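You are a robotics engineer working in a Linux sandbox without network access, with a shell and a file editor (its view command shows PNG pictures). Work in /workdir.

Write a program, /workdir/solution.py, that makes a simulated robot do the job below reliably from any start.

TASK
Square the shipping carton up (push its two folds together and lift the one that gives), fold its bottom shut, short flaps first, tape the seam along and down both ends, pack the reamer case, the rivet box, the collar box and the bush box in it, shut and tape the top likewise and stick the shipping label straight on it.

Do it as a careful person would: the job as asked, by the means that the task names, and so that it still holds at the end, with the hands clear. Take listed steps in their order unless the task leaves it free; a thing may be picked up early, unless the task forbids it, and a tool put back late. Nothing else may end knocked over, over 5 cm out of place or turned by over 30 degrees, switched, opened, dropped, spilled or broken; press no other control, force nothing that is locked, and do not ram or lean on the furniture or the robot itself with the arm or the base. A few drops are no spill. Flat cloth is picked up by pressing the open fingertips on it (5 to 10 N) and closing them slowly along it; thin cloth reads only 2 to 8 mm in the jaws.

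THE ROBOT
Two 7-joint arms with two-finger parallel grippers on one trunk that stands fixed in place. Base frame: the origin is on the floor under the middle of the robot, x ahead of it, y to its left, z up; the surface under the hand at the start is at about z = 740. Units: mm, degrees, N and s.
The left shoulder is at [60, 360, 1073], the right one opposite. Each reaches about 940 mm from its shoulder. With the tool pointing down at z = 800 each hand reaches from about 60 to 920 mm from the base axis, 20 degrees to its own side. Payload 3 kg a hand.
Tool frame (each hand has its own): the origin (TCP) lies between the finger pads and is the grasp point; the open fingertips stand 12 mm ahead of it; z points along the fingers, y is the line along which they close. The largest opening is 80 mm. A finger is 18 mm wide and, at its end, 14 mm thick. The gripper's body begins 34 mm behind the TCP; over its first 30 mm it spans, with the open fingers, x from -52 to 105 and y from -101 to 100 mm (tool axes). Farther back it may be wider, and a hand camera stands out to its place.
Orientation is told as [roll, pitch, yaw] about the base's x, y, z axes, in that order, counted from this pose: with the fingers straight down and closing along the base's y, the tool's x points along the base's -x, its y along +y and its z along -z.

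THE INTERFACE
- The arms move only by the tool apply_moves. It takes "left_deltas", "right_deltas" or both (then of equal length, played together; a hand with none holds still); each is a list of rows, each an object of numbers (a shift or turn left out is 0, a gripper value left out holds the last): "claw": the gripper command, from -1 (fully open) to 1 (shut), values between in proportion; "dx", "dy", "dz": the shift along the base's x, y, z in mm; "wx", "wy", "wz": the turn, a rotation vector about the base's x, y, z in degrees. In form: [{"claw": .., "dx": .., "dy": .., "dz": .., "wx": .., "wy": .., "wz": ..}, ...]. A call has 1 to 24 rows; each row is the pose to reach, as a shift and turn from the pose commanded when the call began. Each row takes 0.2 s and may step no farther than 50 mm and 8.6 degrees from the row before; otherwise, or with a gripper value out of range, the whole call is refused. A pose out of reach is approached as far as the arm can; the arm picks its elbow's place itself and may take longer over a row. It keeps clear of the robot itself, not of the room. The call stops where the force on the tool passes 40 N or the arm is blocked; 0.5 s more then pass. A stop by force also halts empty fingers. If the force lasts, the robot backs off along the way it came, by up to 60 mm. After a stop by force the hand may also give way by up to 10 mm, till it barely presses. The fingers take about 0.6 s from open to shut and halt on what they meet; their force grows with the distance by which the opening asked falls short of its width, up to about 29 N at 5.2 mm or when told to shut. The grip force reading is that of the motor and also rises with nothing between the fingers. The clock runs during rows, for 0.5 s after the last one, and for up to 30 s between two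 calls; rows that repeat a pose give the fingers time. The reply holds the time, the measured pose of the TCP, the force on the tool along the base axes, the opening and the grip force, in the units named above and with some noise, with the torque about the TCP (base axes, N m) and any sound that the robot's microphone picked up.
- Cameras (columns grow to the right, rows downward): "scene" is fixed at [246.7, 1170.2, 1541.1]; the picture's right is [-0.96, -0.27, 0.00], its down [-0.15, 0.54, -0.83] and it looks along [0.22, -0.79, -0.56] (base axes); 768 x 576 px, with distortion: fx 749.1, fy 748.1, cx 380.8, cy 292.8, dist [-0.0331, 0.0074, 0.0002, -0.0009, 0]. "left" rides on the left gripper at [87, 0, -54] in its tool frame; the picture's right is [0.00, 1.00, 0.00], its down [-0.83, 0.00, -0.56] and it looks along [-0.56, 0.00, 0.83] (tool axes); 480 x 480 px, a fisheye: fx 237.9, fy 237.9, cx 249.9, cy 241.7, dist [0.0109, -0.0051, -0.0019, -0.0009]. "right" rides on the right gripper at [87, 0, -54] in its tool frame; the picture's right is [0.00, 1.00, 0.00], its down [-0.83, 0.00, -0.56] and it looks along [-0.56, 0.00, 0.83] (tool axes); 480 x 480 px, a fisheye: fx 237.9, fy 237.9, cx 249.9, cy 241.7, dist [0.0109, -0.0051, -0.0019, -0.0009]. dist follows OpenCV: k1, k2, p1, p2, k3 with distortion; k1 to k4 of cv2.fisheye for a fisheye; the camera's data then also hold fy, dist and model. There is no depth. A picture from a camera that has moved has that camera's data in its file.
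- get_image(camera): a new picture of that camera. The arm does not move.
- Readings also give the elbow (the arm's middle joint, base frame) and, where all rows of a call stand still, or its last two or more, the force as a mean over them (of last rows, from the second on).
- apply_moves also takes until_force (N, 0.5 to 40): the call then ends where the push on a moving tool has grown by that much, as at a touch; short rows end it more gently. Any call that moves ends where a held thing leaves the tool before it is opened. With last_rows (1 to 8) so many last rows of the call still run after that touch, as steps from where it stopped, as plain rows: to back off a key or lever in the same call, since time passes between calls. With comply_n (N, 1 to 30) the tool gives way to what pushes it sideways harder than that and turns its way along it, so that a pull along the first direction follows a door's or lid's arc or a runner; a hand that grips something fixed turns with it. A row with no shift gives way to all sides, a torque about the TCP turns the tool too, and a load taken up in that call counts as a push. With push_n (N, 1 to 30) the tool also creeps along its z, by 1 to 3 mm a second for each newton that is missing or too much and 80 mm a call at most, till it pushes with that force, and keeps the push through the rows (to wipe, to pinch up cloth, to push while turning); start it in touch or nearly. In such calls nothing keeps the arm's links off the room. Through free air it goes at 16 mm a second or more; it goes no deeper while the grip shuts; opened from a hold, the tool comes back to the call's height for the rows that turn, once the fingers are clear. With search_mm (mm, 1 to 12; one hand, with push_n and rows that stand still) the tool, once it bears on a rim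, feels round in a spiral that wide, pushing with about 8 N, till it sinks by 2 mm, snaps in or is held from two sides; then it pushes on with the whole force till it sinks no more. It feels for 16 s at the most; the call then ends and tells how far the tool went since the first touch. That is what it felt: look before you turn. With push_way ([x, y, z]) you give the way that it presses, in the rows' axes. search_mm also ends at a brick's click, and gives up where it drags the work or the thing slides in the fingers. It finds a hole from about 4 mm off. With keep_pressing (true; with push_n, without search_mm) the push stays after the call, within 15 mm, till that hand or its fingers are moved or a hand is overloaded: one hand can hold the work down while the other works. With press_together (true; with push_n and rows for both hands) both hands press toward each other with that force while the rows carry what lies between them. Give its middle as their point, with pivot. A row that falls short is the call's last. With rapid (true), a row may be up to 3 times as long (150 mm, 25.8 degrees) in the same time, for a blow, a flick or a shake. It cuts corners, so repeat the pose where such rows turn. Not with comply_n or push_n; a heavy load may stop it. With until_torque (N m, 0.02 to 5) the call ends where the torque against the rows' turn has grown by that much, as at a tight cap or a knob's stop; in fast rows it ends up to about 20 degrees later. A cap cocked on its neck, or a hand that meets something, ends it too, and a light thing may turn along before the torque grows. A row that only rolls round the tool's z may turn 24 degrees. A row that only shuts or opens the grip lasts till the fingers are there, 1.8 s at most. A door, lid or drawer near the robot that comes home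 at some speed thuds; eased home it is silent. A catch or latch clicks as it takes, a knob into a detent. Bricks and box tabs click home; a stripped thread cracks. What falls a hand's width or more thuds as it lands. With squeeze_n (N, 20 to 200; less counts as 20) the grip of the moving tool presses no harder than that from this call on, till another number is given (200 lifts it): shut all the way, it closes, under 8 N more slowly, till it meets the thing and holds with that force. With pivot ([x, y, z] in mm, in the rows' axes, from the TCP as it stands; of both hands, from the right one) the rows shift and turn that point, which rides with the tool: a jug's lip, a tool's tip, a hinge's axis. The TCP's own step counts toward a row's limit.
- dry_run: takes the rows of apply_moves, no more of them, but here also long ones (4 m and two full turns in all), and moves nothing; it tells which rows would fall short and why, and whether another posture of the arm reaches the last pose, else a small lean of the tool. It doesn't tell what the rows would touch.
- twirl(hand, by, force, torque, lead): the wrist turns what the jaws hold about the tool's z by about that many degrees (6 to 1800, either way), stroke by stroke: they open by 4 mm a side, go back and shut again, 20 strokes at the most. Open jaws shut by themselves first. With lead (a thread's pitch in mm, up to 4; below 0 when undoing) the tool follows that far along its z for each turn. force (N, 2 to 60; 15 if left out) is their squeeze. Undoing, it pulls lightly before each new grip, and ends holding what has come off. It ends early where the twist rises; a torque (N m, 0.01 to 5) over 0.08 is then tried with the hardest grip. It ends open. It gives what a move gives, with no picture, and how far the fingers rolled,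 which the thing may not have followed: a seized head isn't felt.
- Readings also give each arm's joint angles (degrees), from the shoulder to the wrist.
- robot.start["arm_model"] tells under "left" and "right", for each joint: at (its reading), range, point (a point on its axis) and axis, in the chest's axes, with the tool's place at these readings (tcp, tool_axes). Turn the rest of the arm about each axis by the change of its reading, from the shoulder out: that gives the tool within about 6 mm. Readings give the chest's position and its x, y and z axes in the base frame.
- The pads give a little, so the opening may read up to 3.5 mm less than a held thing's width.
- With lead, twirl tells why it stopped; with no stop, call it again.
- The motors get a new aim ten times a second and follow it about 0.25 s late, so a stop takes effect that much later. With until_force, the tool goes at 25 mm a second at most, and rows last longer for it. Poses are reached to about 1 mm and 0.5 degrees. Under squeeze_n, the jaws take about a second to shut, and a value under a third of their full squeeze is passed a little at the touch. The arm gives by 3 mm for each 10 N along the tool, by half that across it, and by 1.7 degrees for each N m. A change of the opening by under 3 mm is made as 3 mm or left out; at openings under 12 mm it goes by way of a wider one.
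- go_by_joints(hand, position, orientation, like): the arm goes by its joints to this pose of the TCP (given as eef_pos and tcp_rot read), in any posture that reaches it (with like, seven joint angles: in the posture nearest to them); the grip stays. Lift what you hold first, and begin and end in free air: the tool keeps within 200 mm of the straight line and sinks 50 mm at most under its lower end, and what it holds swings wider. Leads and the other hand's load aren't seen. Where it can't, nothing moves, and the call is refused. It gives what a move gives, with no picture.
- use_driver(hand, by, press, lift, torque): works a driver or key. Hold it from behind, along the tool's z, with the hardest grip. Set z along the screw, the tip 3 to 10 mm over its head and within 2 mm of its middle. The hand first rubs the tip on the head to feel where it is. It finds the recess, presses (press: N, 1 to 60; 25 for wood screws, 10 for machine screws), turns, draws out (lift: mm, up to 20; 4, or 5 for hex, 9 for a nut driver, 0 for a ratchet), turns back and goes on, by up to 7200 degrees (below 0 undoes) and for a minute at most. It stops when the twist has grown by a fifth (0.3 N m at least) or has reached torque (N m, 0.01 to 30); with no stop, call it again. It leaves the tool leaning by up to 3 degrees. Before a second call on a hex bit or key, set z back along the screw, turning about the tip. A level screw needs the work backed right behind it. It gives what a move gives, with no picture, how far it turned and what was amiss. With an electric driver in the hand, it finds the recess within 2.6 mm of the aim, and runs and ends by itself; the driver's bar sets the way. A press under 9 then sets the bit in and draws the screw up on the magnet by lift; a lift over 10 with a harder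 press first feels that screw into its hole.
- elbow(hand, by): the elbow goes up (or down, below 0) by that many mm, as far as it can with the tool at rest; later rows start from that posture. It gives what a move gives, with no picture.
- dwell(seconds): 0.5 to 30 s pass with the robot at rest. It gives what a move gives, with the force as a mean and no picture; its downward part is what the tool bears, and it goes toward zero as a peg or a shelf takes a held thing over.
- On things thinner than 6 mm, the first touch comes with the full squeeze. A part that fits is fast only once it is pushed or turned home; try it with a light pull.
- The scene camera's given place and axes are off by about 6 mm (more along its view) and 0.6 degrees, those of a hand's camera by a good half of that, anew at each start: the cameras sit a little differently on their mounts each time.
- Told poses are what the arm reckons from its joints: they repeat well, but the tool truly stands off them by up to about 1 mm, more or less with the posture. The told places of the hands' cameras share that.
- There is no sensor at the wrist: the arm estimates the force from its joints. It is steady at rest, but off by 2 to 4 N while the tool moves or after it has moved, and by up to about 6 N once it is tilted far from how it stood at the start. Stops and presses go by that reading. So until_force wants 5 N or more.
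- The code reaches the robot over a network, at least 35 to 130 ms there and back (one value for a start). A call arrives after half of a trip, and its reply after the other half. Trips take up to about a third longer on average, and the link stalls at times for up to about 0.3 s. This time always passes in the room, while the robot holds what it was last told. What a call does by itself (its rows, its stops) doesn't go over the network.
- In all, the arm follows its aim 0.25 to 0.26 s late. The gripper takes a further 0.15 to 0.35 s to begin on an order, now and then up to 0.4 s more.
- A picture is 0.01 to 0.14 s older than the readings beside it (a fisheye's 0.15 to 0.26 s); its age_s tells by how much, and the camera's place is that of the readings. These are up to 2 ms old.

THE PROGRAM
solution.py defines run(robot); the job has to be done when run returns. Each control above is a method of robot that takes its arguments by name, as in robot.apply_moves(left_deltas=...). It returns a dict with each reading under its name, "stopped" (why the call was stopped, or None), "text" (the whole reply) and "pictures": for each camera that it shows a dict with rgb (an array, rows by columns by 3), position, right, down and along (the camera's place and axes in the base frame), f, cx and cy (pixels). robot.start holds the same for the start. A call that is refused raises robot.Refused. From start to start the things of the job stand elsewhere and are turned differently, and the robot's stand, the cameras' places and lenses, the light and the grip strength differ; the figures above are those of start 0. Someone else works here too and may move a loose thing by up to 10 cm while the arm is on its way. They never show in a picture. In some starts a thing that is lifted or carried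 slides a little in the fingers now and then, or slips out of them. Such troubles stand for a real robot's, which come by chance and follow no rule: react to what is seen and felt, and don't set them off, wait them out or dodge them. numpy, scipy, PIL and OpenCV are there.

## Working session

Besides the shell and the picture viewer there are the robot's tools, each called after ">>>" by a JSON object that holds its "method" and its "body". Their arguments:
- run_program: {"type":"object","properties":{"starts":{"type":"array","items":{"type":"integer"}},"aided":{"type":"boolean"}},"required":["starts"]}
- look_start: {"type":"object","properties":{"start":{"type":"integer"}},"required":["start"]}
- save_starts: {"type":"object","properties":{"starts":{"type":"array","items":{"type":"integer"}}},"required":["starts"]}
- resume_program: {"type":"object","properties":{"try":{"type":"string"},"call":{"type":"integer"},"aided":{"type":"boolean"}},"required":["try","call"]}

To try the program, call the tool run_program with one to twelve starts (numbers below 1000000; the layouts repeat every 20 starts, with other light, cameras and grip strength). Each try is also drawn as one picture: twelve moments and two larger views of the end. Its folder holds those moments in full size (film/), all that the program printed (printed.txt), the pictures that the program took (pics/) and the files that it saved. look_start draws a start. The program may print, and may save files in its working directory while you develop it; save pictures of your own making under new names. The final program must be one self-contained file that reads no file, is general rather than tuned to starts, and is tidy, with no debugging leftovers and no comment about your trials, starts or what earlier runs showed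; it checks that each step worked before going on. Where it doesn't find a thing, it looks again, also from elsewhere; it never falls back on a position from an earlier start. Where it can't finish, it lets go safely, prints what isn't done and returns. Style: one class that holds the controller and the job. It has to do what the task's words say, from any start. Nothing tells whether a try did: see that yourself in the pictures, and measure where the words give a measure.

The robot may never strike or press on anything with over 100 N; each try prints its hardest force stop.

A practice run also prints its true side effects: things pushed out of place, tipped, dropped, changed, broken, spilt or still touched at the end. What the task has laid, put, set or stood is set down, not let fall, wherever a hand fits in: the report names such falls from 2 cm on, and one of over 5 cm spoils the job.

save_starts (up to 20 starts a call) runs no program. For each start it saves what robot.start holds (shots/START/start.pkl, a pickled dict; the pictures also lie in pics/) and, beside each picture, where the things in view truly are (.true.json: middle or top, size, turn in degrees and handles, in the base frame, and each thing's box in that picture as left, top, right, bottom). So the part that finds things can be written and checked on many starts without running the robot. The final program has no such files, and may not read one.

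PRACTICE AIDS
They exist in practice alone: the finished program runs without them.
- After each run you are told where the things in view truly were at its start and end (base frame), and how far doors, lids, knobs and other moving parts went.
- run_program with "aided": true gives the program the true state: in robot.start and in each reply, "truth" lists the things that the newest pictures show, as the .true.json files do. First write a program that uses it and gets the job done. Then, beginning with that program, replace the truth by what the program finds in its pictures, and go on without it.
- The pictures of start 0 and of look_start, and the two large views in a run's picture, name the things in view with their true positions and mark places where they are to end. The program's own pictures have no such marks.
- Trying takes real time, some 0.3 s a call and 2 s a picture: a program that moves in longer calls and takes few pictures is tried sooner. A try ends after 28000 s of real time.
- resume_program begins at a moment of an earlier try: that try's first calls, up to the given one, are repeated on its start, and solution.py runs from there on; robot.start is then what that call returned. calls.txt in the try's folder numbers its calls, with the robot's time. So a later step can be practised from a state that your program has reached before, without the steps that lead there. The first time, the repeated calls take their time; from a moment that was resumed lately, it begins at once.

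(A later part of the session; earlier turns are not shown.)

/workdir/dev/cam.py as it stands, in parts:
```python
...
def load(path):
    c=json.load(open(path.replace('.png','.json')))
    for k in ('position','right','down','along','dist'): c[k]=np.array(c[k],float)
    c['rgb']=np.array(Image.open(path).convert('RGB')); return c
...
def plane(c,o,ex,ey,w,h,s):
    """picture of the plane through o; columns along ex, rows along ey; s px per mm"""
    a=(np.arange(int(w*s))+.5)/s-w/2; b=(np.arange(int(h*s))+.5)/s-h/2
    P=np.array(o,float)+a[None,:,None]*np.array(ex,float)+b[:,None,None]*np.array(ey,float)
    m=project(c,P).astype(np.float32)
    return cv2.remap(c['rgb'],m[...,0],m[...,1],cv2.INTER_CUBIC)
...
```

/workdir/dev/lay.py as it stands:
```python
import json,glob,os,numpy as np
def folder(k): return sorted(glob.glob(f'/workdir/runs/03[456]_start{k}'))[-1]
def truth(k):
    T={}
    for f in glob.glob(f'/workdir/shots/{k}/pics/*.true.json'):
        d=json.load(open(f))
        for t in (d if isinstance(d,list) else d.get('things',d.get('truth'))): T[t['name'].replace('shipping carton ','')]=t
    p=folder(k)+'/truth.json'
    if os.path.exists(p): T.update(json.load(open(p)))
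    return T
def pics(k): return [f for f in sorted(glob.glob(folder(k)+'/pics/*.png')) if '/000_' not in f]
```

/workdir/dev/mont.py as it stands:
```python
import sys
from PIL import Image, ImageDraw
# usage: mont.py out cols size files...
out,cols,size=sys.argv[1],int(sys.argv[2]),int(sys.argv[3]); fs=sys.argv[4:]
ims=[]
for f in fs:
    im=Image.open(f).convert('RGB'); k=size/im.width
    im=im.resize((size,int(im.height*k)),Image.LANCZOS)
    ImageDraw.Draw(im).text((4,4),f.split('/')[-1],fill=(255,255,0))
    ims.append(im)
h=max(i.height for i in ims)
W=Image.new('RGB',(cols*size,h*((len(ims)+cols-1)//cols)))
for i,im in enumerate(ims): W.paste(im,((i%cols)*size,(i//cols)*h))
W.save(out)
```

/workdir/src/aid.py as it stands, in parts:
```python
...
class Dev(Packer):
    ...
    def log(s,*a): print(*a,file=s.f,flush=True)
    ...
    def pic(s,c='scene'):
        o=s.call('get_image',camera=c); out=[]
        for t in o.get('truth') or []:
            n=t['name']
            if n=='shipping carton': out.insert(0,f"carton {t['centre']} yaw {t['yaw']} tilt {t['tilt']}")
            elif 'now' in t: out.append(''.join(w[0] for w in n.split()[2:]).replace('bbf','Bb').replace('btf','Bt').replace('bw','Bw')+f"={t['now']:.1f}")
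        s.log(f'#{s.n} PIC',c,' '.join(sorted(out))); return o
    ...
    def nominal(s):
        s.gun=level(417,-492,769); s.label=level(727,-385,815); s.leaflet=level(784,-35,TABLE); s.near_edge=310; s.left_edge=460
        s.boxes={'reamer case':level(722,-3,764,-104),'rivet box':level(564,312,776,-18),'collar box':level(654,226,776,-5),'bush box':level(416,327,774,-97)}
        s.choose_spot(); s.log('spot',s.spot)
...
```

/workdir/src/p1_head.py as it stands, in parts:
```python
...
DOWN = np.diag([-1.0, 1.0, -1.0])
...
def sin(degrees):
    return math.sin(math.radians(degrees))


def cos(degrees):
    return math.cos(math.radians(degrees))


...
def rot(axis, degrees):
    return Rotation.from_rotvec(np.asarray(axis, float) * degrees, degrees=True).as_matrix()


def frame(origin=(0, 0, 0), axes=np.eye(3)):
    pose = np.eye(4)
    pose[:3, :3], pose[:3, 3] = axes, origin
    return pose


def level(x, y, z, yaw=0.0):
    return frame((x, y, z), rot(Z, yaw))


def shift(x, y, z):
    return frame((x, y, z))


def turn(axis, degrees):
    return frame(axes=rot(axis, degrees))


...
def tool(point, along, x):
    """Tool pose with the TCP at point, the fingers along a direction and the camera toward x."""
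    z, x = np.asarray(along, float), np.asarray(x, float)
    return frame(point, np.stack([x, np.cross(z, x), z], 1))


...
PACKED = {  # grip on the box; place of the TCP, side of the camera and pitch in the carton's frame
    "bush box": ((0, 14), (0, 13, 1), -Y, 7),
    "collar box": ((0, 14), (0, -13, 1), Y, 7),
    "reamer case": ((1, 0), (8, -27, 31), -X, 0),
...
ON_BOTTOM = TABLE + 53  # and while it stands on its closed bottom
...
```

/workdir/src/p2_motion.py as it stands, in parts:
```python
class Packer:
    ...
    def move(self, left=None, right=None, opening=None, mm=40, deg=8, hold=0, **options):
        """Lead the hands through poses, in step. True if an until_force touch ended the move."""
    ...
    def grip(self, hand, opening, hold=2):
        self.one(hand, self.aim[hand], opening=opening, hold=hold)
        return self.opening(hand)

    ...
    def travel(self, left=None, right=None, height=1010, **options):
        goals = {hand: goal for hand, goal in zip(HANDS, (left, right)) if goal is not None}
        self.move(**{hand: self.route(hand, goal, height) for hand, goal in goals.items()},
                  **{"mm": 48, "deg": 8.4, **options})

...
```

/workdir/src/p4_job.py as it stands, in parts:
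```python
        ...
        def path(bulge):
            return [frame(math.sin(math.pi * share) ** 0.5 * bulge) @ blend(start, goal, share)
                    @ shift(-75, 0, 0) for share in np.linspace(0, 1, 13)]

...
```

>>> {"method": "resume_program", "body": {"try": "039_start16", "call": 135, "aided": true}}

```text
start 16: the program ran to its end; ended at 560 s after 114 calls; force stops 0; side effects: none; picture: runs/043_start16/film.png
truly, at the start (base frame, mm): shipping carton middle [502.0, -30.0, 742.0], turned -90.0 degrees; reamer case middle [722.0, -3.0, 752.0], turned -104.0 degrees; shipping carton inside top [457.0, -30.0, 818.0], turned -90.0 degrees; rivet box middle [564.0, 312.0, 758.0], turned -18.0 degrees; collar box middle [654.0, 226.0, 758.0], turned -5.0 degrees; bush box middle [416.0, 327.0, 757.0], turned -97.0 degrees; shipping label middle [727.0, -385.0, 815.0], turned -90.0 degrees; shipping carton back top flap middle [591.0, -180.0, 751.0], turned to 0.0 degrees (shut 90.0, open 0.0); label feeder middle [753.0, -385.0, 777.0], turned -90.0 degrees; shipping carton back wall middle [502.0, -180.0, 751.0], turned to 178.0 degrees (shut 90.0, open 0.0); red tray middle [647.0, 600.0, 757.0], turned -90.0 degrees; red tape gun middle [511.0, -475.0, 769.0], turned 0.0 degrees; green tray middle [442.0, 603.0, 757.0], turned -90.0 degrees; shipping carton back bottom flap middle [413.0, -180.0, 751.0], turned to 0.0 degrees (shut 90.0, open 0.0); shipping carton front top flap middle [591.0, -30.0, 742.0], turned to 0.0 degrees (shut 90.0, open 0.0); leaflet middle [881.0, -35.0, 873.0], turned -90.0 degrees
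truly, at the end (base frame, mm): shipping carton middle [560.0, 80.0, 792.0], turned 0.0 degrees; reamer case middle [570.0, -24.0, 795.0], turned -1.0 degrees; rivet box middle [564.0, 32.0, 798.0], turned -1.0 degrees; collar box middle [561.0, -21.0, 765.0], turned 0.0 degrees; shipping label middle [727.0, -385.0, 815.0], turned -90.0 degrees; shipping carton front top flap middle [560.0, 42.0, 843.0], turned to 90.3 degrees (shut 90.0, open 0.0); red tape gun middle [512.0, -475.0, 769.0], turned 0.0 degrees; shipping carton left top flap middle [492.0, 4.0, 839.0], turned to 90.0 degrees (shut 90.0, open 0.0); shipping carton right top flap middle [630.0, 2.0, 839.0], turned to 90.0 degrees (shut 90.0, open 0.0); shipping carton back top flap middle [562.0, -36.0, 843.0], turned to 90.2 degrees (shut 90.0, open 0.0); shipping carton front bottom flap middle [560.0, 42.0, 742.0], turned to 90.0 degrees (shut 90.0, open 0.0); shipping carton right wall middle [668.0, 2.0, 792.0], turned to 88.7 degrees (shut 90.0, open 0.0); shipping carton left wall middle [454.0, 4.0, 792.0], turned to 88.7 degrees (shut 90.0, open 0.0); shipping carton left bottom flap middle [492.0, 4.0, 745.0], turned to 89.7 degrees (shut 90.0, open 0.0); shipping carton right bottom flap middle [630.0, 2.0, 745.0], turned to 89.7 degrees (shut 90.0, open 0.0); shipping carton back wall middle [562.0, -74.0, 792.0], turned to 91.3 degrees (shut 90.0, open 0.0)
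truly, parts that move: shipping carton back top flap turns from 90 (shut) to 0 (open) degrees: 0 at the start, -89.3 to 90.3 on the way, 90.2 at the end; shipping carton back wall turns from 90 (shut) to 0 (open) degrees: 178 at the start, 91.3 to 178 on the way, 91.3 at the end; shipping carton back bottom flap turns from 90 (shut) to 0 (open) degrees: 0 at the start, 0 to 90.1 on the way, 90 at the end; shipping carton front top flap turns from 90 (shut) to 0 (open) degrees: 0 at the start, -89.7 to 90.3 on the way, 90.3 at the end; shipping carton front bottom flap turns from 90 (shut) to 0 (open) degrees: 90.2 at the start, 90 to 90.2 on the way, 90 at the end; shipping carton right top flap turns from 90 (shut) to 0 (open) degrees: 0.1 at the start, 0.1 to 99.2 on the way, 90 at the end; shipping carton left top flap turns from 90 (shut) to 0 (open) degrees: 0.2 at the start, 0.2 to 101.5 on the way, 90 at the end; shipping carton right wall turns from 90 (shut) to 0 (open) degrees: 88.7 at the start, 88.7 to 88.7 on the way, 88.7 at the end
```

```bash
cd /workdir; ./lg 043 300 | grep -E "pack|name|run_tape|K " | sed 's/stopped in row/STOP/; s/the force on the tool changed.*//' | cut -c1-150 ; tail -1 runs/043_start16/calls.txt; ls runs/043_start16/pics/*left.png | tail -3;  ls runs/043_start16/pics/*scene.png | tail -1
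```

```text
 K [560.5 1. 793. ] -1.0 shear 88.7
 K [560.5 1. 793. ] -1.0 shear 88.7
#15 t=346.2 pack L [560 14 958] [0 7 89] F[1 0 -3] o60 
#16 t=347.4 pack L [560 15 903] [0 7 89] F[0 0 -2] o60 
#17 t=352.6 pack L [560 14 793] [0 7 89] F[1 0 -2] o60 
#18 t=354.2 pack L [561 14 794] [0 7 89] F[2 0 0] o68 
#19 t=356.6 pack L [561 14 958] [0 7 89] F[1 0 0] o68 
{'name': 'bush box', 'centre': [560.0, 25.0, 761.0], 'size': [60.0, 45.0, 34.0], 'yaw': -1.0, 'tilt': 0, 'foot_top_z': [744.0, 778.0]}
 K [560.5 0. 793. ] -1.0 shear 88.7
#29 t=373.8 pack L [560 -13 958] [0 7 -91] F[2 -1 -2] o70 
#30 t=375.0 pack L [560 -13 903] [0 7 -91] F[1 -1 -1] o70 
#31 t=379.7 pack L [560 -13 815] [0 7 -91] F[1 0 1] o70 STOP 20 (left hand): 
#32 t=381.1 pack L [560 -13 815] [0 7 -91] F[1 0 0] o78 
#33 t=383.3 pack L [560 -12 958] [0 7 -91] F[1 -1 0] o78 
{'name': 'collar box', 'centre': [560.0, -28.0, 776.0], 'size': [70.0, 50.0, 36.0], 'yaw': -1.0, 'tilt': 34, 'foot_top_z': [747.0, 805.0]}
 K [560.5 0. 793. ] -1.0 shear 88.7
#42 t=399.3 pack L [568 -28 957] [0 0 -1] F[1 -1 -1] o40 
#43 t=400.5 pack L [568 -27 902] [0 0 -1] F[1 -1 -1] o40 
#44 t=404.5 pack L [568 -27 825] [0 0 -1] F[0 -1 1] o40 
#45 t=405.9 pack L [568 -27 825] [0 0 -1] F[0 0 3] o48 
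#46 t=407.9 pack L [568 -26 958] [0 0 -1] F[1 0 0] o48 
{'name': 'reamer case', 'centre': [569.0, -27.0, 795.0], 'size': [125.0, 40.0, 24.0], 'yaw': -1.0, 'tilt': 0, 'foot_top_z': [783.0, 807.0]}
 K [560.5 0. 793. ] -1.0 shear 88.7
#55 t=421.6 pack L [569 27 957] [0 0 -1] F[2 0 -3] o55 
#56 t=422.8 pack L [569 27 903] [0 0 -1] F[1 0 -1] o55 
#57 t=426.6 pack L [569 27 829] [0 0 -1] F[1 -1 0] o55 
#58 t=428.2 pack L [569 27 829] [0 0 -1] F[1 -3 2] o63 
#59 t=430.2 pack L [568 27 958] [0 0 -1] F[1 -1 0] o63 
{'name': 'rivet box', 'centre': [563.0, 32.0, 798.0], 'size': [85.0, 55.0, 36.0], 'yaw': -1.0, 'tilt': 6, 'foot_top_z': [777.0, 819.0]}
 K [560.5 4. 793. ] -1.0 shear 88.7
 K [560.5 4. 793. ] -1.0 shear 88.7
#89 t=500.2 run_tape L [511 3 918] [0 -30 -50] F[0 0 2] o60 
#90 t=501.8 run_tape L [511 4 872] [0 -30 -50] F[0 0 6] o60 
#91 t=503.8 run_tape L [512 4 860] [0 -30 -51] F[-1 0 18] o59 
#92 t=507.0 run_tape R [706 1 984] [90 84 -1] F[0 0 -5] o22 
#93 t=509.6 run_tape R [680 1 985] [90 82 -1] F[6 0 -5] o23 heard: rip
#94 t=512.2 run_tape R [679 2 1024] [89 83 -2] F[5 0 -6] o23 heard: rip
#95 t=514.6 run_tape R [674 2 1041] [89 82 -2] F[3 0 -2] o22 heard: rip
#96 t=517.0 run_tape R [611 3 1042] [91 80 0] F[2 0 3] o22 heard: rip, rip
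#97 t=519.6 run_tape L [561 62 878] [0 -50 -91] F[0 0 2] o60 
#98 t=521.4 run_tape L [561 62 859] [0 -50 -91] F[-4 1 20] o80 
#99 t=526.8 run_tape R [386 7 1013] [90 49 -1] F[1 0 4] o22 heard: rip, rip, rip, rip
#100 t=528.0 run_tape R [358 8 1010] [90 47 -1] F[1 1 3] o22 heard: rip
#101 t=533.4 run_tape R [276 9 941] [90 19 -1] F[1 1 -4] o22 
#102 t=535.8 run_tape R [263 9 902] [90 10 -1] F[0 2 -5] o22 
#103 t=537.8 run_tape R [268 9 901] [90 11 -1] F[-8 0 -4] o22 heard: rip
#104 t=540.8 run_tape R [269 9 858] [90 11 -1] F[-7 0 -4] o22 heard: rip, rip, snap, rip
#105 t=542.4 run_tape R [311 8 926] [90 35 -1] F[-1 0 -6] o22 
#106 t=543.8 run_tape R [334 8 945] [90 44 -1] F[-2 0 -6] o22 
#107 t=545.0 run_tape R [353 7 956] [89 51 -1] F[-4 -1 -5] o22 heard: snap
#108 t=547.2 run_tape R [363 8 1063] [90 65 -1] F[1 0 -5] o22 
#109 t=549.6 run_tape L [562 168 977] [0 -50 -91] F[1 2 2] o80 R [534 -226 1078] [91 85 0] F[1 1 -5] o22 
249 559.5 s get_image
runs/043_start16/pics/219_left.png
runs/043_start16/pics/222_left.png
runs/043_start16/pics/233_left.png
runs/043_start16/pics/290_scene.png
```

```bash
cd /workdir/src; sed -i 's/((0, 14), (0, 13, 1), -Y, 7)/((0, 17), (0, 14, 1), -Y, 6)/; s/((0, 14), (0, -13, 1), Y, 7)/((0, 17), (0, -14, 1), Y, 6)/' p1_head.py
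cat > t.py <<'EOF'
@dev
def run(s):
    s.nominal(); s.carton=level(561,3,ON_BOTTOM)
    s.travel(left=frame([s.spot[0]-190,s.spot[1],930],DOWN)); s.pic('left')
    s.travel(left=frame([640,0,930],rot(Z,150)@DOWN)); s.pic('left')
    L=s.label
    def P(p,x,z,y=15): 
        a=np.array([cos(p),0,-sin(p)]); return L@tool(np.array([x,y,z])-12*a,a,-Y)
    s.move(left=tool((640,-100,930),(0,-sin(35),-cos(35)),(0,cos(35),-sin(35)))@turn(Z,0)) if 0 else None
    s.travel(left=tool((600,-60,960),(0,-sin(35),-cos(35)),(0,-cos(35),sin(35))))
    s.travel(right=P(42,-75,70),height=950,opening=30)
    s.move(right=P(42,-75,-2),mm=15); s.pic('right')
    s.move(right=P(42,-43,-2),mm=4,hold=1,until_force=10); s.pic('left'); s.pic('right')
    s.grip('right',0,4); s.pic('left'); s.pic('right')
    s.move(right=P(42,-50,20),mm=3,hold=1); s.pic('left')
    s.move(right=P(42,-70,80),mm=6,hold=1); s.pic('left')
    s.move(right=P(42,-100,150),mm=10,hold=1); s.pic('left'); s.pic('right'); s.pic()
    s.log(s.T['shipping label'])
EOF
./mk
```

```text
(no output)
```

>>> {"method": "resume_program", "body": {"try": "043_start16", "call": 249, "aided": true}}

```text
start 16: the program ran to its end; ended at 600 s after 24 calls; force stops 0; side effects: stores label is still touched; picture: runs/044_start16/film.png
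truly, at the start (base frame, mm): shipping carton middle [502.0, -30.0, 742.0], turned -90.0 degrees; reamer case middle [722.0, -3.0, 752.0], turned -104.0 degrees; shipping carton inside top [457.0, -30.0, 818.0], turned -90.0 degrees; rivet box middle [564.0, 312.0, 758.0], turned -18.0 degrees; collar box middle [654.0, 226.0, 758.0], turned -5.0 degrees; bush box middle [416.0, 327.0, 757.0], turned -97.0 degrees; shipping label middle [727.0, -385.0, 815.0], turned -90.0 degrees; shipping carton back top flap middle [591.0, -180.0, 751.0], turned to 0.0 degrees (shut 90.0, open 0.0); label feeder middle [753.0, -385.0, 777.0], turned -90.0 degrees; shipping carton back wall middle [502.0, -180.0, 751.0], turned to 178.0 degrees (shut 90.0, open 0.0); red tray middle [647.0, 600.0, 757.0], turned -90.0 degrees; red tape gun middle [511.0, -475.0, 769.0], turned 0.0 degrees; green tray middle [442.0, 603.0, 757.0], turned -90.0 degrees; shipping carton back bottom flap middle [413.0, -180.0, 751.0], turned to 0.0 degrees (shut 90.0, open 0.0); shipping carton front top flap middle [591.0, -30.0, 742.0], turned to 0.0 degrees (shut 90.0, open 0.0); leaflet middle [881.0, -35.0, 873.0], turned -90.0 degrees
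truly, at the end (base frame, mm): shipping carton middle [561.0, 81.0, 792.0], turned -1.0 degrees; shipping label middle [656.0, -385.0, 928.0], turned -90.0 degrees; shipping carton back top flap middle [562.0, -35.0, 843.0], turned to 90.2 degrees (shut 90.0, open 0.0); shipping carton right top flap middle [630.0, 2.0, 839.0], turned to 90.0 degrees (shut 90.0, open 0.0); shipping carton front top flap middle [560.0, 42.0, 843.0], turned to 90.3 degrees (shut 90.0, open 0.0); shipping carton back wall middle [562.0, -73.0, 792.0], turned to 91.3 degrees (shut 90.0, open 0.0); shipping carton left top flap middle [492.0, 5.0, 839.0], turned to 90.0 degrees (shut 90.0, open 0.0); shipping carton right wall middle [668.0, 2.0, 792.0], turned to 88.7 degrees (shut 90.0, open 0.0); shipping carton back bottom flap middle [562.0, -35.0, 742.0], turned to 90.0 degrees (shut 90.0, open 0.0); shipping carton left wall middle [454.0, 5.0, 792.0], turned to 88.7 degrees (shut 90.0, open 0.0); label feeder middle [753.0, -385.0, 777.0], turned -90.0 degrees; red tape gun middle [512.0, -474.0, 769.0], turned 0.0 degrees; leaflet middle [881.0, -35.0, 873.0], turned -90.0 degrees
truly, parts that move: shipping carton back top flap turns from 90 (shut) to 0 (open) degrees: 0 at the start, -89.3 to 90.3 on the way, 90.2 at the end; shipping carton back wall turns from 90 (shut) to 0 (open) degrees: 178 at the start, 91.3 to 178 on the way, 91.3 at the end; shipping carton back bottom flap turns from 90 (shut) to 0 (open) degrees: 0 at the start, 0 to 90.1 on the way, 90 at the end; shipping carton front top flap turns from 90 (shut) to 0 (open) degrees: 0 at the start, -89.7 to 90.3 on the way, 90.3 at the end; shipping carton front bottom flap turns from 90 (shut) to 0 (open)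 degrees: 90.2 at the start, 90 to 90.2 on the way, 90 at the end; shipping carton right top flap turns from 90 (shut) to 0 (open) degrees: 0.1 at the start, 0.1 to 98.7 on the way, 90 at the end; shipping carton left top flap turns from 90 (shut) to 0 (open) degrees: 0.2 at the start, 0.2 to 101.8 on the way, 90 at the end; shipping carton right wall turns from 90 (shut) to 0 (open) degrees: 88.7 at the start, 88.7 to 88.7 on the way, 88.7 at the end
```

```bash
cd /workdir; ./lg 044 200 | grep -v PIC | cut -c1-200; python3 dev/mont.py /tmp/m.png 4 390 $(ls runs/044_start16/pics/*.png | grep -v /000_ | head -12)
```

```text
spot [560. 0.2]
#1 t=563.9 run L [371 -1 931] [0 0 0] F[1 -1 1] o80 
#3 t=569.5 run L [598 -1 1010] [0 0 -178] F[0 -1 1] o80 
#4 t=571.3 run L [641 -1 930] [0 0 150] F[0 0 0] o80 
#6 t=576.9 run L [616 -36 1010] [-8 5 -30] F[0 -1 1] o80 
#7 t=580.9 run L [600 -60 960] [0 35 90] F[0 0 3] o80 
#8 t=585.0 run R [644 -370 893] [-48 0 90] F[0 0 0] o30 
#9 t=586.6 run R [644 -370 821] [-48 0 90] F[-1 1 0] o30 
#11 t=589.2 run R [676 -370 820] [-48 0 90] F[-2 1 0] o30 
#14 t=591.4 run R [674 -370 826] [-49 0 90] F[-9 0 12] o7 
#17 t=594.0 run R [669 -370 843] [-48 0 90] F[0 0 -1] o0 
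#19 t=597.1 run R [648 -370 902] [-48 0 90] F[0 0 -1] o0 
#21 t=599.6 run R [619 -370 972] [-48 0 90] F[1 0 0] o0 
{'name': 'shipping label', 'centre': [656.0, -385.0, 928.0], 'size': [76.0, 114.0, 0.0], 'yaw': -90.0, 'tilt': 53, 'foot_top_z': [884.0, 971.0]}
```

View /tmp/m.png

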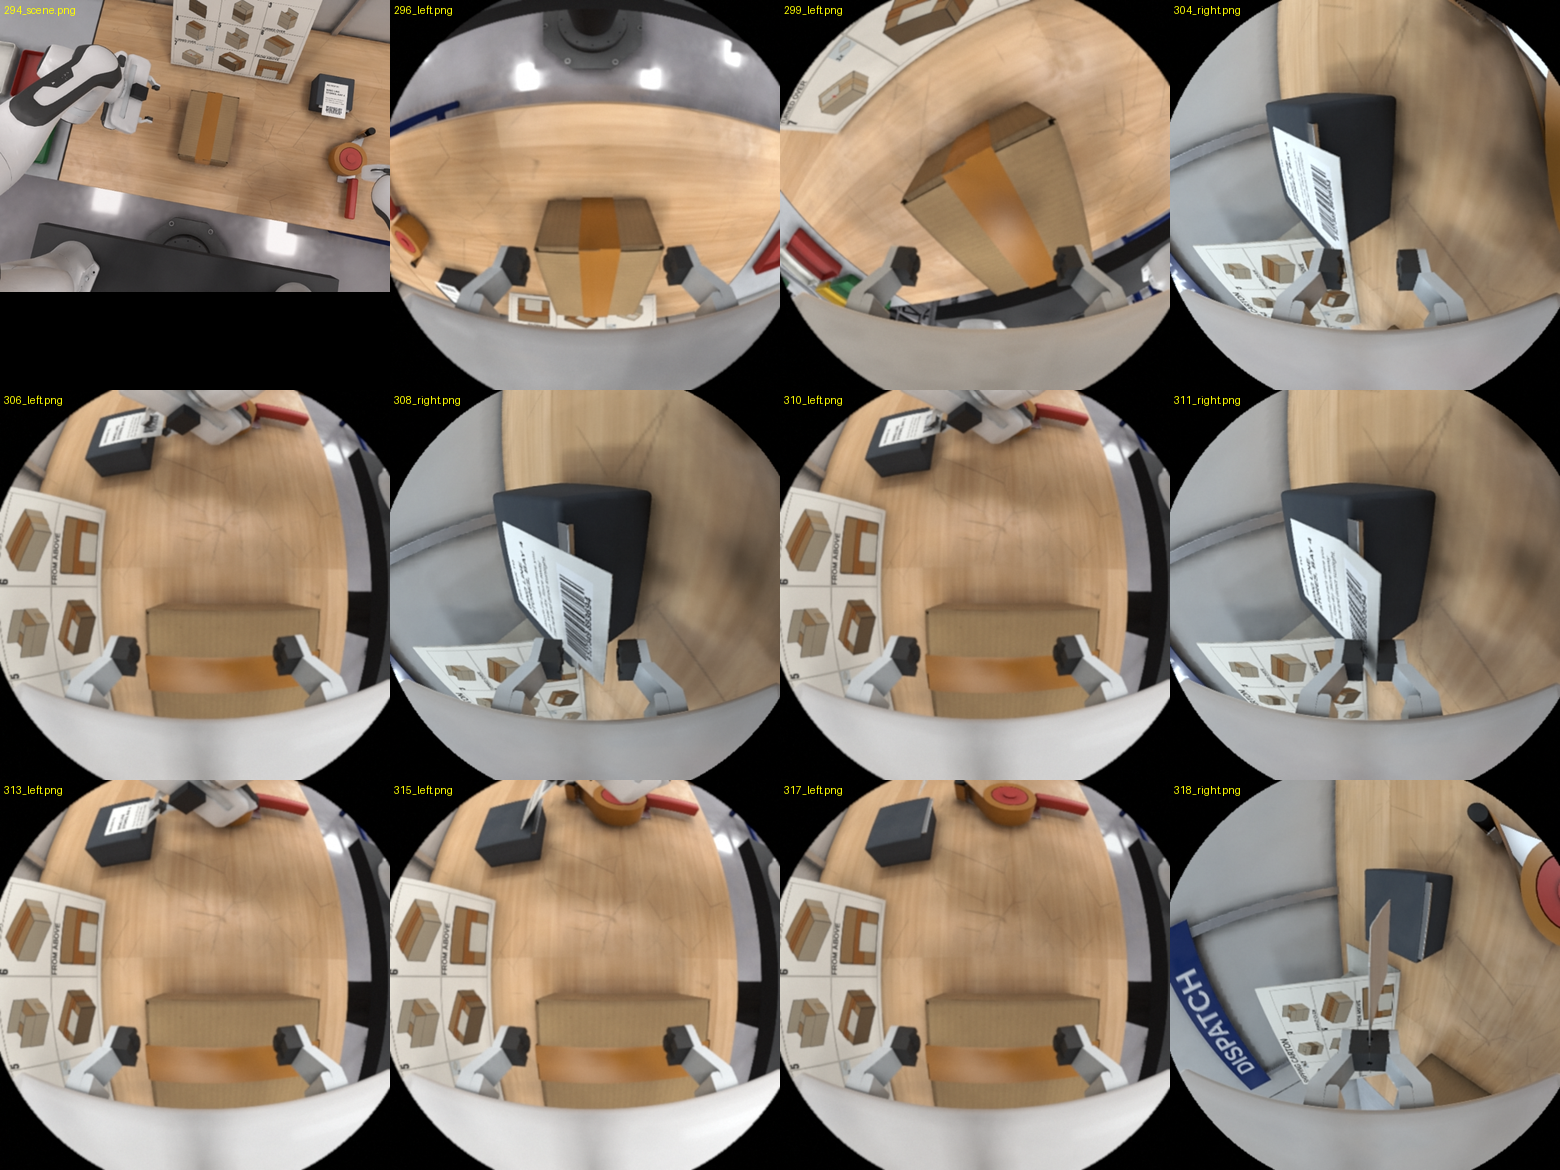

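```bash
cd /workdir/src; python3 - <<'EOF'
s=open('aid.py').read()
s=s.replace('''            elif 'now' in t:''','''            elif n=='shipping label' and t['centre'][2]!=815: out.insert(0,f"LABEL {t['centre']} yaw {t['yaw']} tilt {t['tilt']} z {t['foot_top_z']}")
            elif 'now' in t:''')
open('aid.py','w').write(s)
EOF
cat > t.py <<'EOF'
@dev
def run(s):
    s.nominal(); s.carton=level(561,3.5,ON_BOTTOM,-0.5)
    L=s.label
    def P(F,p,x,z,y=0): 
        a=np.array([cos(p),0,-sin(p)]); return F@tool(np.array([x,y,z])-12*a,a,-Y)
    s.travel(left=tool((561,260,890),(0,-sin(25),-cos(25)),(0,cos(25),-sin(25))))
    s.travel(right=P(L,57,-55,70),height=950,opening=40)
    s.move(right=P(L,57,-55,3),mm=15)
    s.move(right=P(L,57,-31,3),mm=4,until_force=10)
    s.move(right=P(L,57,-36,12),mm=3,hold=1); s.pic('right')
    s.grip('right',0,4); s.pic('right')
    s.move(right=[P(L,57,-30,35),P(L,57,-15,75),P(L,57,-10,130)],mm=6,hold=1); s.pic('right')
    T=s.carton@shift(0,37,52)
    s.travel(right=P(T,35,-20,110),height=980,hold=2); s.pic('right'); s.pic('left')
    s.move(right=P(T,35,-17,70),mm=5,hold=2); s.pic('left')
    s.move(right=P(T,38,-27,50),mm=4,hold=2); s.pic('left')
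    s.move(right=P(T,45,-35,28),mm=4,hold=2); s.pic('left')
    s.move(right=P(T,52,-37,14),mm=3,hold=2); s.pic('left'); s.pic('right')
    s.grip('right',8,3); s.pic('right')
    s.move(right=P(T,52,-60,30),mm=3,hold=2); s.pic('right'); s.pic('left')
    s.move(right=P(T,52,-110,90),mm=8,hold=2); s.pic('left'); s.pic()
EOF
./mk
```

```text
(no output)
```

>>> {"method": "resume_program", "body": {"try": "043_start16", "call": 249, "aided": true}}

```text
start 16: the program ran to its end; ended at 602 s after 30 calls; force stops 0; side effects: none; picture: runs/045_start16/film.png
truly, at the start (base frame, mm): shipping carton middle [502.0, -30.0, 742.0], turned -90.0 degrees; reamer case middle [722.0, -3.0, 752.0], turned -104.0 degrees; shipping carton inside top [457.0, -30.0, 818.0], turned -90.0 degrees; rivet box middle [564.0, 312.0, 758.0], turned -18.0 degrees; collar box middle [654.0, 226.0, 758.0], turned -5.0 degrees; bush box middle [416.0, 327.0, 757.0], turned -97.0 degrees; shipping label middle [727.0, -385.0, 815.0], turned -90.0 degrees; shipping carton back top flap middle [591.0, -180.0, 751.0], turned to 0.0 degrees (shut 90.0, open 0.0); label feeder middle [753.0, -385.0, 777.0], turned -90.0 degrees; shipping carton back wall middle [502.0, -180.0, 751.0], turned to 178.0 degrees (shut 90.0, open 0.0); red tray middle [647.0, 600.0, 757.0], turned -90.0 degrees; red tape gun middle [511.0, -475.0, 769.0], turned 0.0 degrees; green tray middle [442.0, 603.0, 757.0], turned -90.0 degrees; shipping carton back bottom flap middle [413.0, -180.0, 751.0], turned to 0.0 degrees (shut 90.0, open 0.0); shipping carton front top flap middle [591.0, -30.0, 742.0], turned to 0.0 degrees (shut 90.0, open 0.0); leaflet middle [881.0, -35.0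, 873.0], turned -90.0 degrees
truly, at the end (base frame, mm): shipping carton middle [560.0, 81.0, 792.0], turned -1.0 degrees; shipping label middle [564.0, 41.0, 845.0], turned -91.0 degrees; shipping carton left top flap middle [492.0, 5.0, 839.0], turned to 89.9 degrees (shut 90.0, open 0.0); shipping carton front top flap middle [560.0, 42.0, 843.0], turned to 90.2 degrees (shut 90.0, open 0.0); shipping carton left wall middle [454.0, 5.0, 792.0], turned to 88.7 degrees (shut 90.0, open 0.0); shipping carton back top flap middle [562.0, -35.0, 843.0], turned to 90.1 degrees (shut 90.0, open 0.0); shipping carton right top flap middle [629.0, 2.0, 839.0], turned to 89.9 degrees (shut 90.0, open 0.0); shipping carton back wall middle [561.0, -73.0, 792.0], turned to 91.3 degrees (shut 90.0, open 0.0); shipping carton front bottom flap middle [560.0, 42.0, 742.0], turned to 90.0 degrees (shut 90.0, open 0.0); shipping carton right wall middle [668.0, 2.0, 792.0], turned to 88.7 degrees (shut 90.0, open 0.0); red tray middle [647.0, 600.0, 757.0], turned -90.0 degrees; green tray middle [442.0, 603.0, 757.0], turned -90.0 degrees; leaflet middle [881.0, -35.0, 873.0], turned -90.0 degrees
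truly, parts that move: shipping carton back top flap turns from 90 (shut) to 0 (open) degrees: 0 at the start, 0 to 90.2 on the way, 90.1 at the end; shipping carton back wall turns from 90 (shut) to 0 (open) degrees: 178 at the start, 91.3 to 178 on the way, 91.3 at the end; shipping carton back bottom flap turns from 90 (shut) to 0 (open) degrees: 0 at the start, 0 to 90 on the way, 90 at the end; shipping carton front top flap turns from 90 (shut) to 0 (open) degrees: 0 at the start, 0 to 90.3 on the way, 90.2 at the end; shipping carton left top flap turns from 90 (shut) to 0 (open) degrees: 90 at the start, 89.9 to 90 on the way, 89.9 at the end; shipping carton right top flap turns from 90 (shut) to 0 (open) degrees: 90 at the start, 89.9 to 90 on the way, 89.9 at the end; shipping carton left wall turns from 90 (shut) to 0 (open) degrees: 88.7 at the start, 88.7 to 88.7 on the way, 88.7 at the end; shipping carton right wall turns from 90 (shut) to 0 (open) degrees: 88.7 at the start, 88.7 to 88.7 on the way, 88.7 at the end
```

```bash
cd /workdir; ./lg 045 300 | sed 's/B[btw]=[-0-9.]* //g; s/ [a-z]*=[-0-9.]*//g; s/carton.*//' | cut -c1-200; python3 dev/mont.py /tmp/m.png 4 390 $(ls runs/045_start16/pics/*.png | grep -v /000_ | tail -15 | sed -n '1,2p;5,15p' | sed '11d')
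```

```text
spot [560. 0.2]
#1 run L [561 259 890] [0 -25 -90] F[1 -1 0] o80 
#2 run R [666 -385 896] [-33 0 90] F[0 0 0] o40 
#3 run R [666 -385 828] [-33 0 90] F[-1 1 0] o40 
#4 run R [690 -386 827] [-33 0 90] F[-2 1 0] o40 
#5 run R [685 -385 837] [-33 0 90] F[-1 0 -2] o40 
#6 PIC right LABEL [727.0, -385.0, 819.0] yaw -90.0 tilt 0 z [815.0, 823.0] 
#7 run R [688 -385 843] [-34 0 90] F[3 -1 8] o2 
#8 PIC right LABEL [727.0, -385.0, 842.0] yaw -90.0 tilt 48 z [815.0, 870.0] 
#9 run R [712 -385 954] [-33 0 90] F[0 0 -1] o0 
#10 PIC right LABEL [738.0, -385.0, 903.0] yaw -90.0 tilt 65 z [852.0, 954.0] 
#11 run R [532 41 961] [-55 0 89] F[-1 0 0] o0 
#12 PIC right LABEL [574.0, 40.0, 920.0] yaw -91.0 tilt 47 z [881.0, 960.0] 
#13 PIC left LABEL [574.0, 40.0, 920.0] yaw -91.0 tilt 47 z [881.0, 960.0] 
#14 run R [535 41 922] [-55 0 89] F[0 0 0] o0 
#15 PIC left LABEL [579.0, 40.0, 883.0] yaw -91.0 tilt 44 z [845.0, 921.0] 
#16 run R [526 41 902] [-52 0 89] F[0 1 0] o0 
#17 PIC left LABEL [576.0, 40.0, 873.0] yaw -91.0 tilt 30 z [845.0, 901.0] 
#18 run R [519 41 881] [-45 0 89] F[-1 -1 0] o0 
#19 PIC left LABEL [571.0, 40.0, 862.0] yaw -91.0 tilt 12 z [845.0, 880.0] 
#20 run R [517 41 874] [-39 0 89] F[-3 -3 14] o1 
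#21 PIC left LABEL [570.0, 41.0, 858.0] yaw -91.0 tilt 0 z [844.0, 872.0] 
#22 PIC right LABEL [570.0, 41.0, 858.0] yaw -91.0 tilt 0 z [844.0, 872.0] 
#23 run R [519 41 876] [-39 0 89] F[0 -1 -1] o9 
#24 PIC right LABEL [569.0, 41.0, 858.0] yaw -91.0 tilt 0 z [844.0, 872.0] 
#25 run R [495 41 884] [-38 0 89] F[0 0 -1] o9 
#26 PIC right LABEL [564.0, 41.0, 845.0] yaw -91.0 tilt 0 z [844.0, 845.0] 
#27 PIC left LABEL [564.0, 41.0, 845.0] yaw -91.0 tilt 0 z [844.0, 845.0] 
#28 run R [445 41 944] [-38 0 89] F[-1 1 -1] o9 
#29 PIC left LABEL [564.0, 41.0, 845.0] yaw -91.0 tilt 0 z [844.0, 845.0] 
#30 PIC scene LABEL [564.0, 41.0, 845.0] yaw -91.0 tilt 0 z [844.0, 845.0] 
```

View /tmp/m.png

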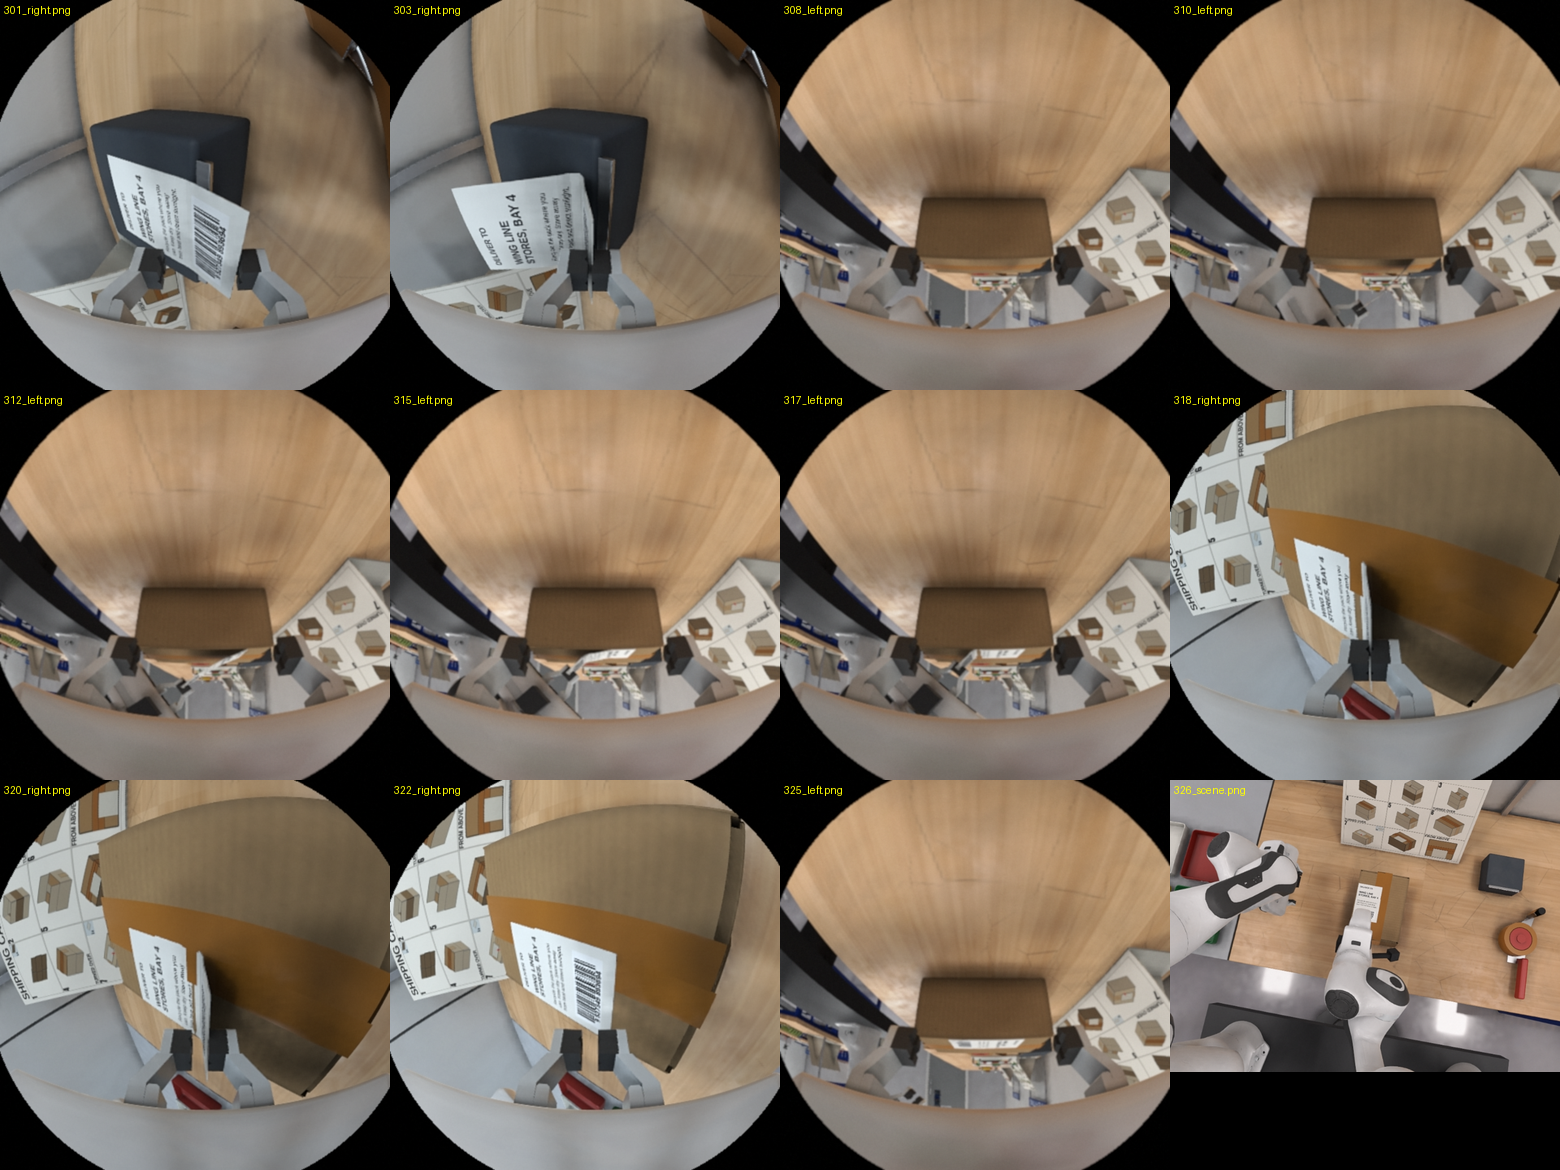

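```bash
cd /workdir; python3 - <<'EOF'
import sys; sys.path.insert(0,'dev')
import cv2,numpy as np
from cam import *
print(open('dev/cam.py').read())
EOF
```

```text
import numpy as np, json, cv2
from PIL import Image
def load(path):
    c=json.load(open(path.replace('.png','.json')))
    for k in ('position','right','down','along','dist'): c[k]=np.array(c[k],float)
    c['rgb']=np.array(Image.open(path).convert('RGB')); return c
def project(c,P):
    P=np.asarray(P,float)-c['position']
    x,y,z=P@c['right'],P@c['down'],P@c['along']; k=c['dist']
    if c['model']=='fisheye':
        r=np.hypot(x,y)+1e-9; t=np.arctan2(r,z); t2=t*t
        d=t*(1+t2*(k[0]+t2*(k[1]+t2*(k[2]+t2*k[3]))))/r
        u,v=x*d,y*d
    else:
        x,y=x/z,y/z; r2=x*x+y*y; g=1+r2*(k[0]+r2*(k[1]+r2*k[4]))
        u=x*g+2*k[2]*x*y+k[3]*(r2+2*x*x); v=y*g+k[2]*(r2+2*y*y)+2*k[3]*x*y
    return np.stack([c['f']*u+c['cx'],c['fy']*v+c['cy']],-1)
def ray(c,uv):
    uv=np.asarray(uv,float).reshape(-1,1,2); K=np.array([[c['f'],0,c['cx']],[0,c['fy'],c['cy']],[0,0,1]])
    n=(cv2.fisheye.undistortPoints(uv,K,c['dist']) if c['model']=='fisheye' else cv2.undistortPoints(uv,K,c['dist'])).reshape(-1,2)
    d=n[:,:1]*c['right']+n[:,1:]*c['down']+c['along']
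    return d/np.linalg.norm(d,axis=1,keepdims=True)
def plane(c,o,ex,ey,w,h,s):
    """picture of the plane through o; columns along ex, rows along ey; s px per mm"""
    a=(np.arange(int(w*s))+.5)/s-w/2; b=(np.arange(int(h*s))+.5)/s-h/2
    P=np.array(o,float)+a[None,:,None]*np.array(ex,float)+b[:,None,None]*np.array(ey,float)
    m=project(c,P).astype(np.float32)
    return cv2.remap(c['rgb'],m[...,0],m[...,1],cv2.INTER_CUBIC)
def grid(im,o2,w,h,s,sx=1,sy=1,step=10):
    im=im.copy()
    for v in range(int(np.ceil((o2[0]-w/2)/step))*step,int(o2[0]+w/2),step):
        x=int(round((sx*(v-o2[0])+w/2)*s)); im[:,x:x+1]=(im[:,x:x+1]*.6+np.array([0,255,255])*.4); 
        if v%(2*step)==0: cv2.putText(im,str(v),(x-14,12),0,.4,(255,255,0))
    for v in range(int(np.ceil((o2[1]-h/2)/step))*step,int(o2[1]+h/2),step):
        y=int(round((sy*(v-o2[1])+h/2)*s)); im[y:y+1]=(im[y:y+1]*.6+np.array([0,255,255])*.4)
        if v%(2*step)==0: cv2.putText(im,str(v),(0,y+4),0,.4,(255,255,0))
    return im
```

```bash
cd /workdir; python3 - <<'EOF'
import sys; sys.path.insert(0,'dev')
import cv2,numpy as np
from cam import *
a=plane(load('runs/044_start16/pics/296_left.png'),(452.5,4,800),(0,-1,0),(0,0,-1),170,130,3)
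b=plane(load('runs/044_start16/pics/299_left.png'),(669,2,800),(0,1,0),(0,0,-1),170,130,3)
c=plane(load('runs/039_start16/pics/143_left.png'),(455,3,872),(0,-1,0),(0,0,-1),170,130,3)
Image.fromarray(np.hstack([a,b,c])).save('/tmp/m.png')
EOF
```

```text
(no output)
```

View /tmp/m.png

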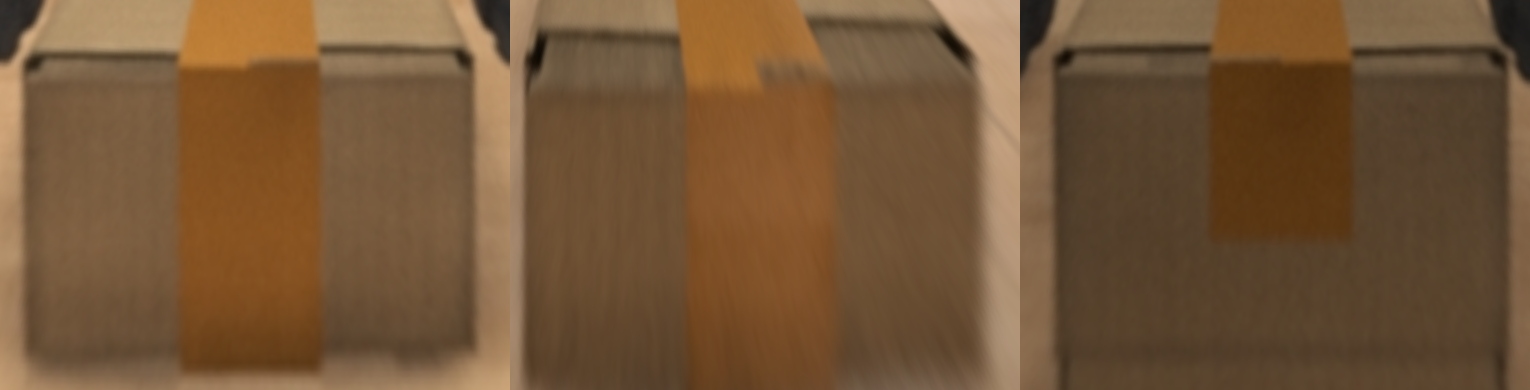

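```bash
cd /workdir; cat dev/v.py | head -40; python3 - <<'EOF'
import sys; sys.path.insert(0,'dev')
import cv2,numpy as np
from cam import *
from lay import *
rows=[]
for k in (0,8,13):
    p=pics(k); row=[]
    for i in (0,1,2,4):
        c=load(p[i]); row.append(plane(c,(550,0,740),(0,-1,0),(-1,0,0),1300,800,0.3))
    rows.append(np.hstack(row))
rows.append(np.hstack([cv2.resize(load(pics(13)[i])['rgb'],(390,390)) for i in (0,1,2,4)]))
Image.fromarray(np.vstack(rows)).save('/tmp/m.png')
EOF
```

```text
import json
CAM=tool([87,0,-54],[-.56,0,.83],x=Y)
def eye(p,tilt,yaw):
    """tool pose with the camera at p, looking tilt degrees ahead of straight down"""
    R=rot(Z,yaw)@rot(Y,34-tilt)@DOWN
    return frame(np.array(p,float)-R@CAM[:3,3],R)
class Job(Base): pass
def wrap(a,p=180): return (a+p/2)%p-p/2
@guard
def run(s):
    s.joints(); s.log(s.now['left_eef_pos'],s.now['left_tcp_rot'],s.now['right_eef_pos'],s.now['right_tcp_rot'])
    s.move(left=eye([470,230,1200],15,0),right=eye([470,-230,1200],15,0),claw=1,hold=2); s.joints()
    s.log('GRIP',s.now['left_grip_force'],s.now['right_grip_force'])
    s.pic('left',0); s.pic('right',0)
    for y in(-100,40):
        s.move(left=eye([520,210-1.*y,1050],25,y),right=eye([520,-210+1.*y,1050],25,-y),claw=-1,hold=1); s.joints(); s.pic('left',0); s.pic('right',0)
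    T=s.T; c=T['shipping carton']; C=np.array(c['centre'])+rot(Z,c['yaw'])@[75,0,0]
    g=T['red tape gun']; G=frame(g['handles'][0],rot(Z,g['yaw']))
    s.move(left=frame([450,380,1100],DOWN),right=G@tool([90,0,190],-Z,x=-X),hold=1); s.pic('right',0)
    l=T['shipping label']; L=frame(l['centre'],rot(Z,l['yaw']+90))
    s.move(right=L@tool([-30,0,140],-Z,x=-X),hold=1); s.pic('right',0)
    s.move(right=eye([C[0]-60,C[1],1100],15,0) if C[1]<60 else frame([450,-380,1100],DOWN),left=eye([C[0]-60,C[1],1100],15,0) if C[1]>=60 else s.aim['left'],hold=1); s.pic('right' if C[1]<60 else 'left',0)
    s.move(right=frame([450,-380,1100],DOWN)); 
    for n in('reamer case','rivet box','collar box','bush box'):
        b=T[n]; y=wrap(b['yaw']+45)-45
        P=frame([*b['centre'][:2],920],rpy(0,0,y))
        if math.hypot(P[0,3]-60,P[1,3]-360)<300: P=turn(Y,25,P[:3,3]-120*Z)@P
        try: s.move(left=P,hold=1)
        except Halt: pass
        s.pic('left',0); json.dump(s.T,open('truth.json','w'))
    json.dump(s.T,open('truth.json','w'))
```

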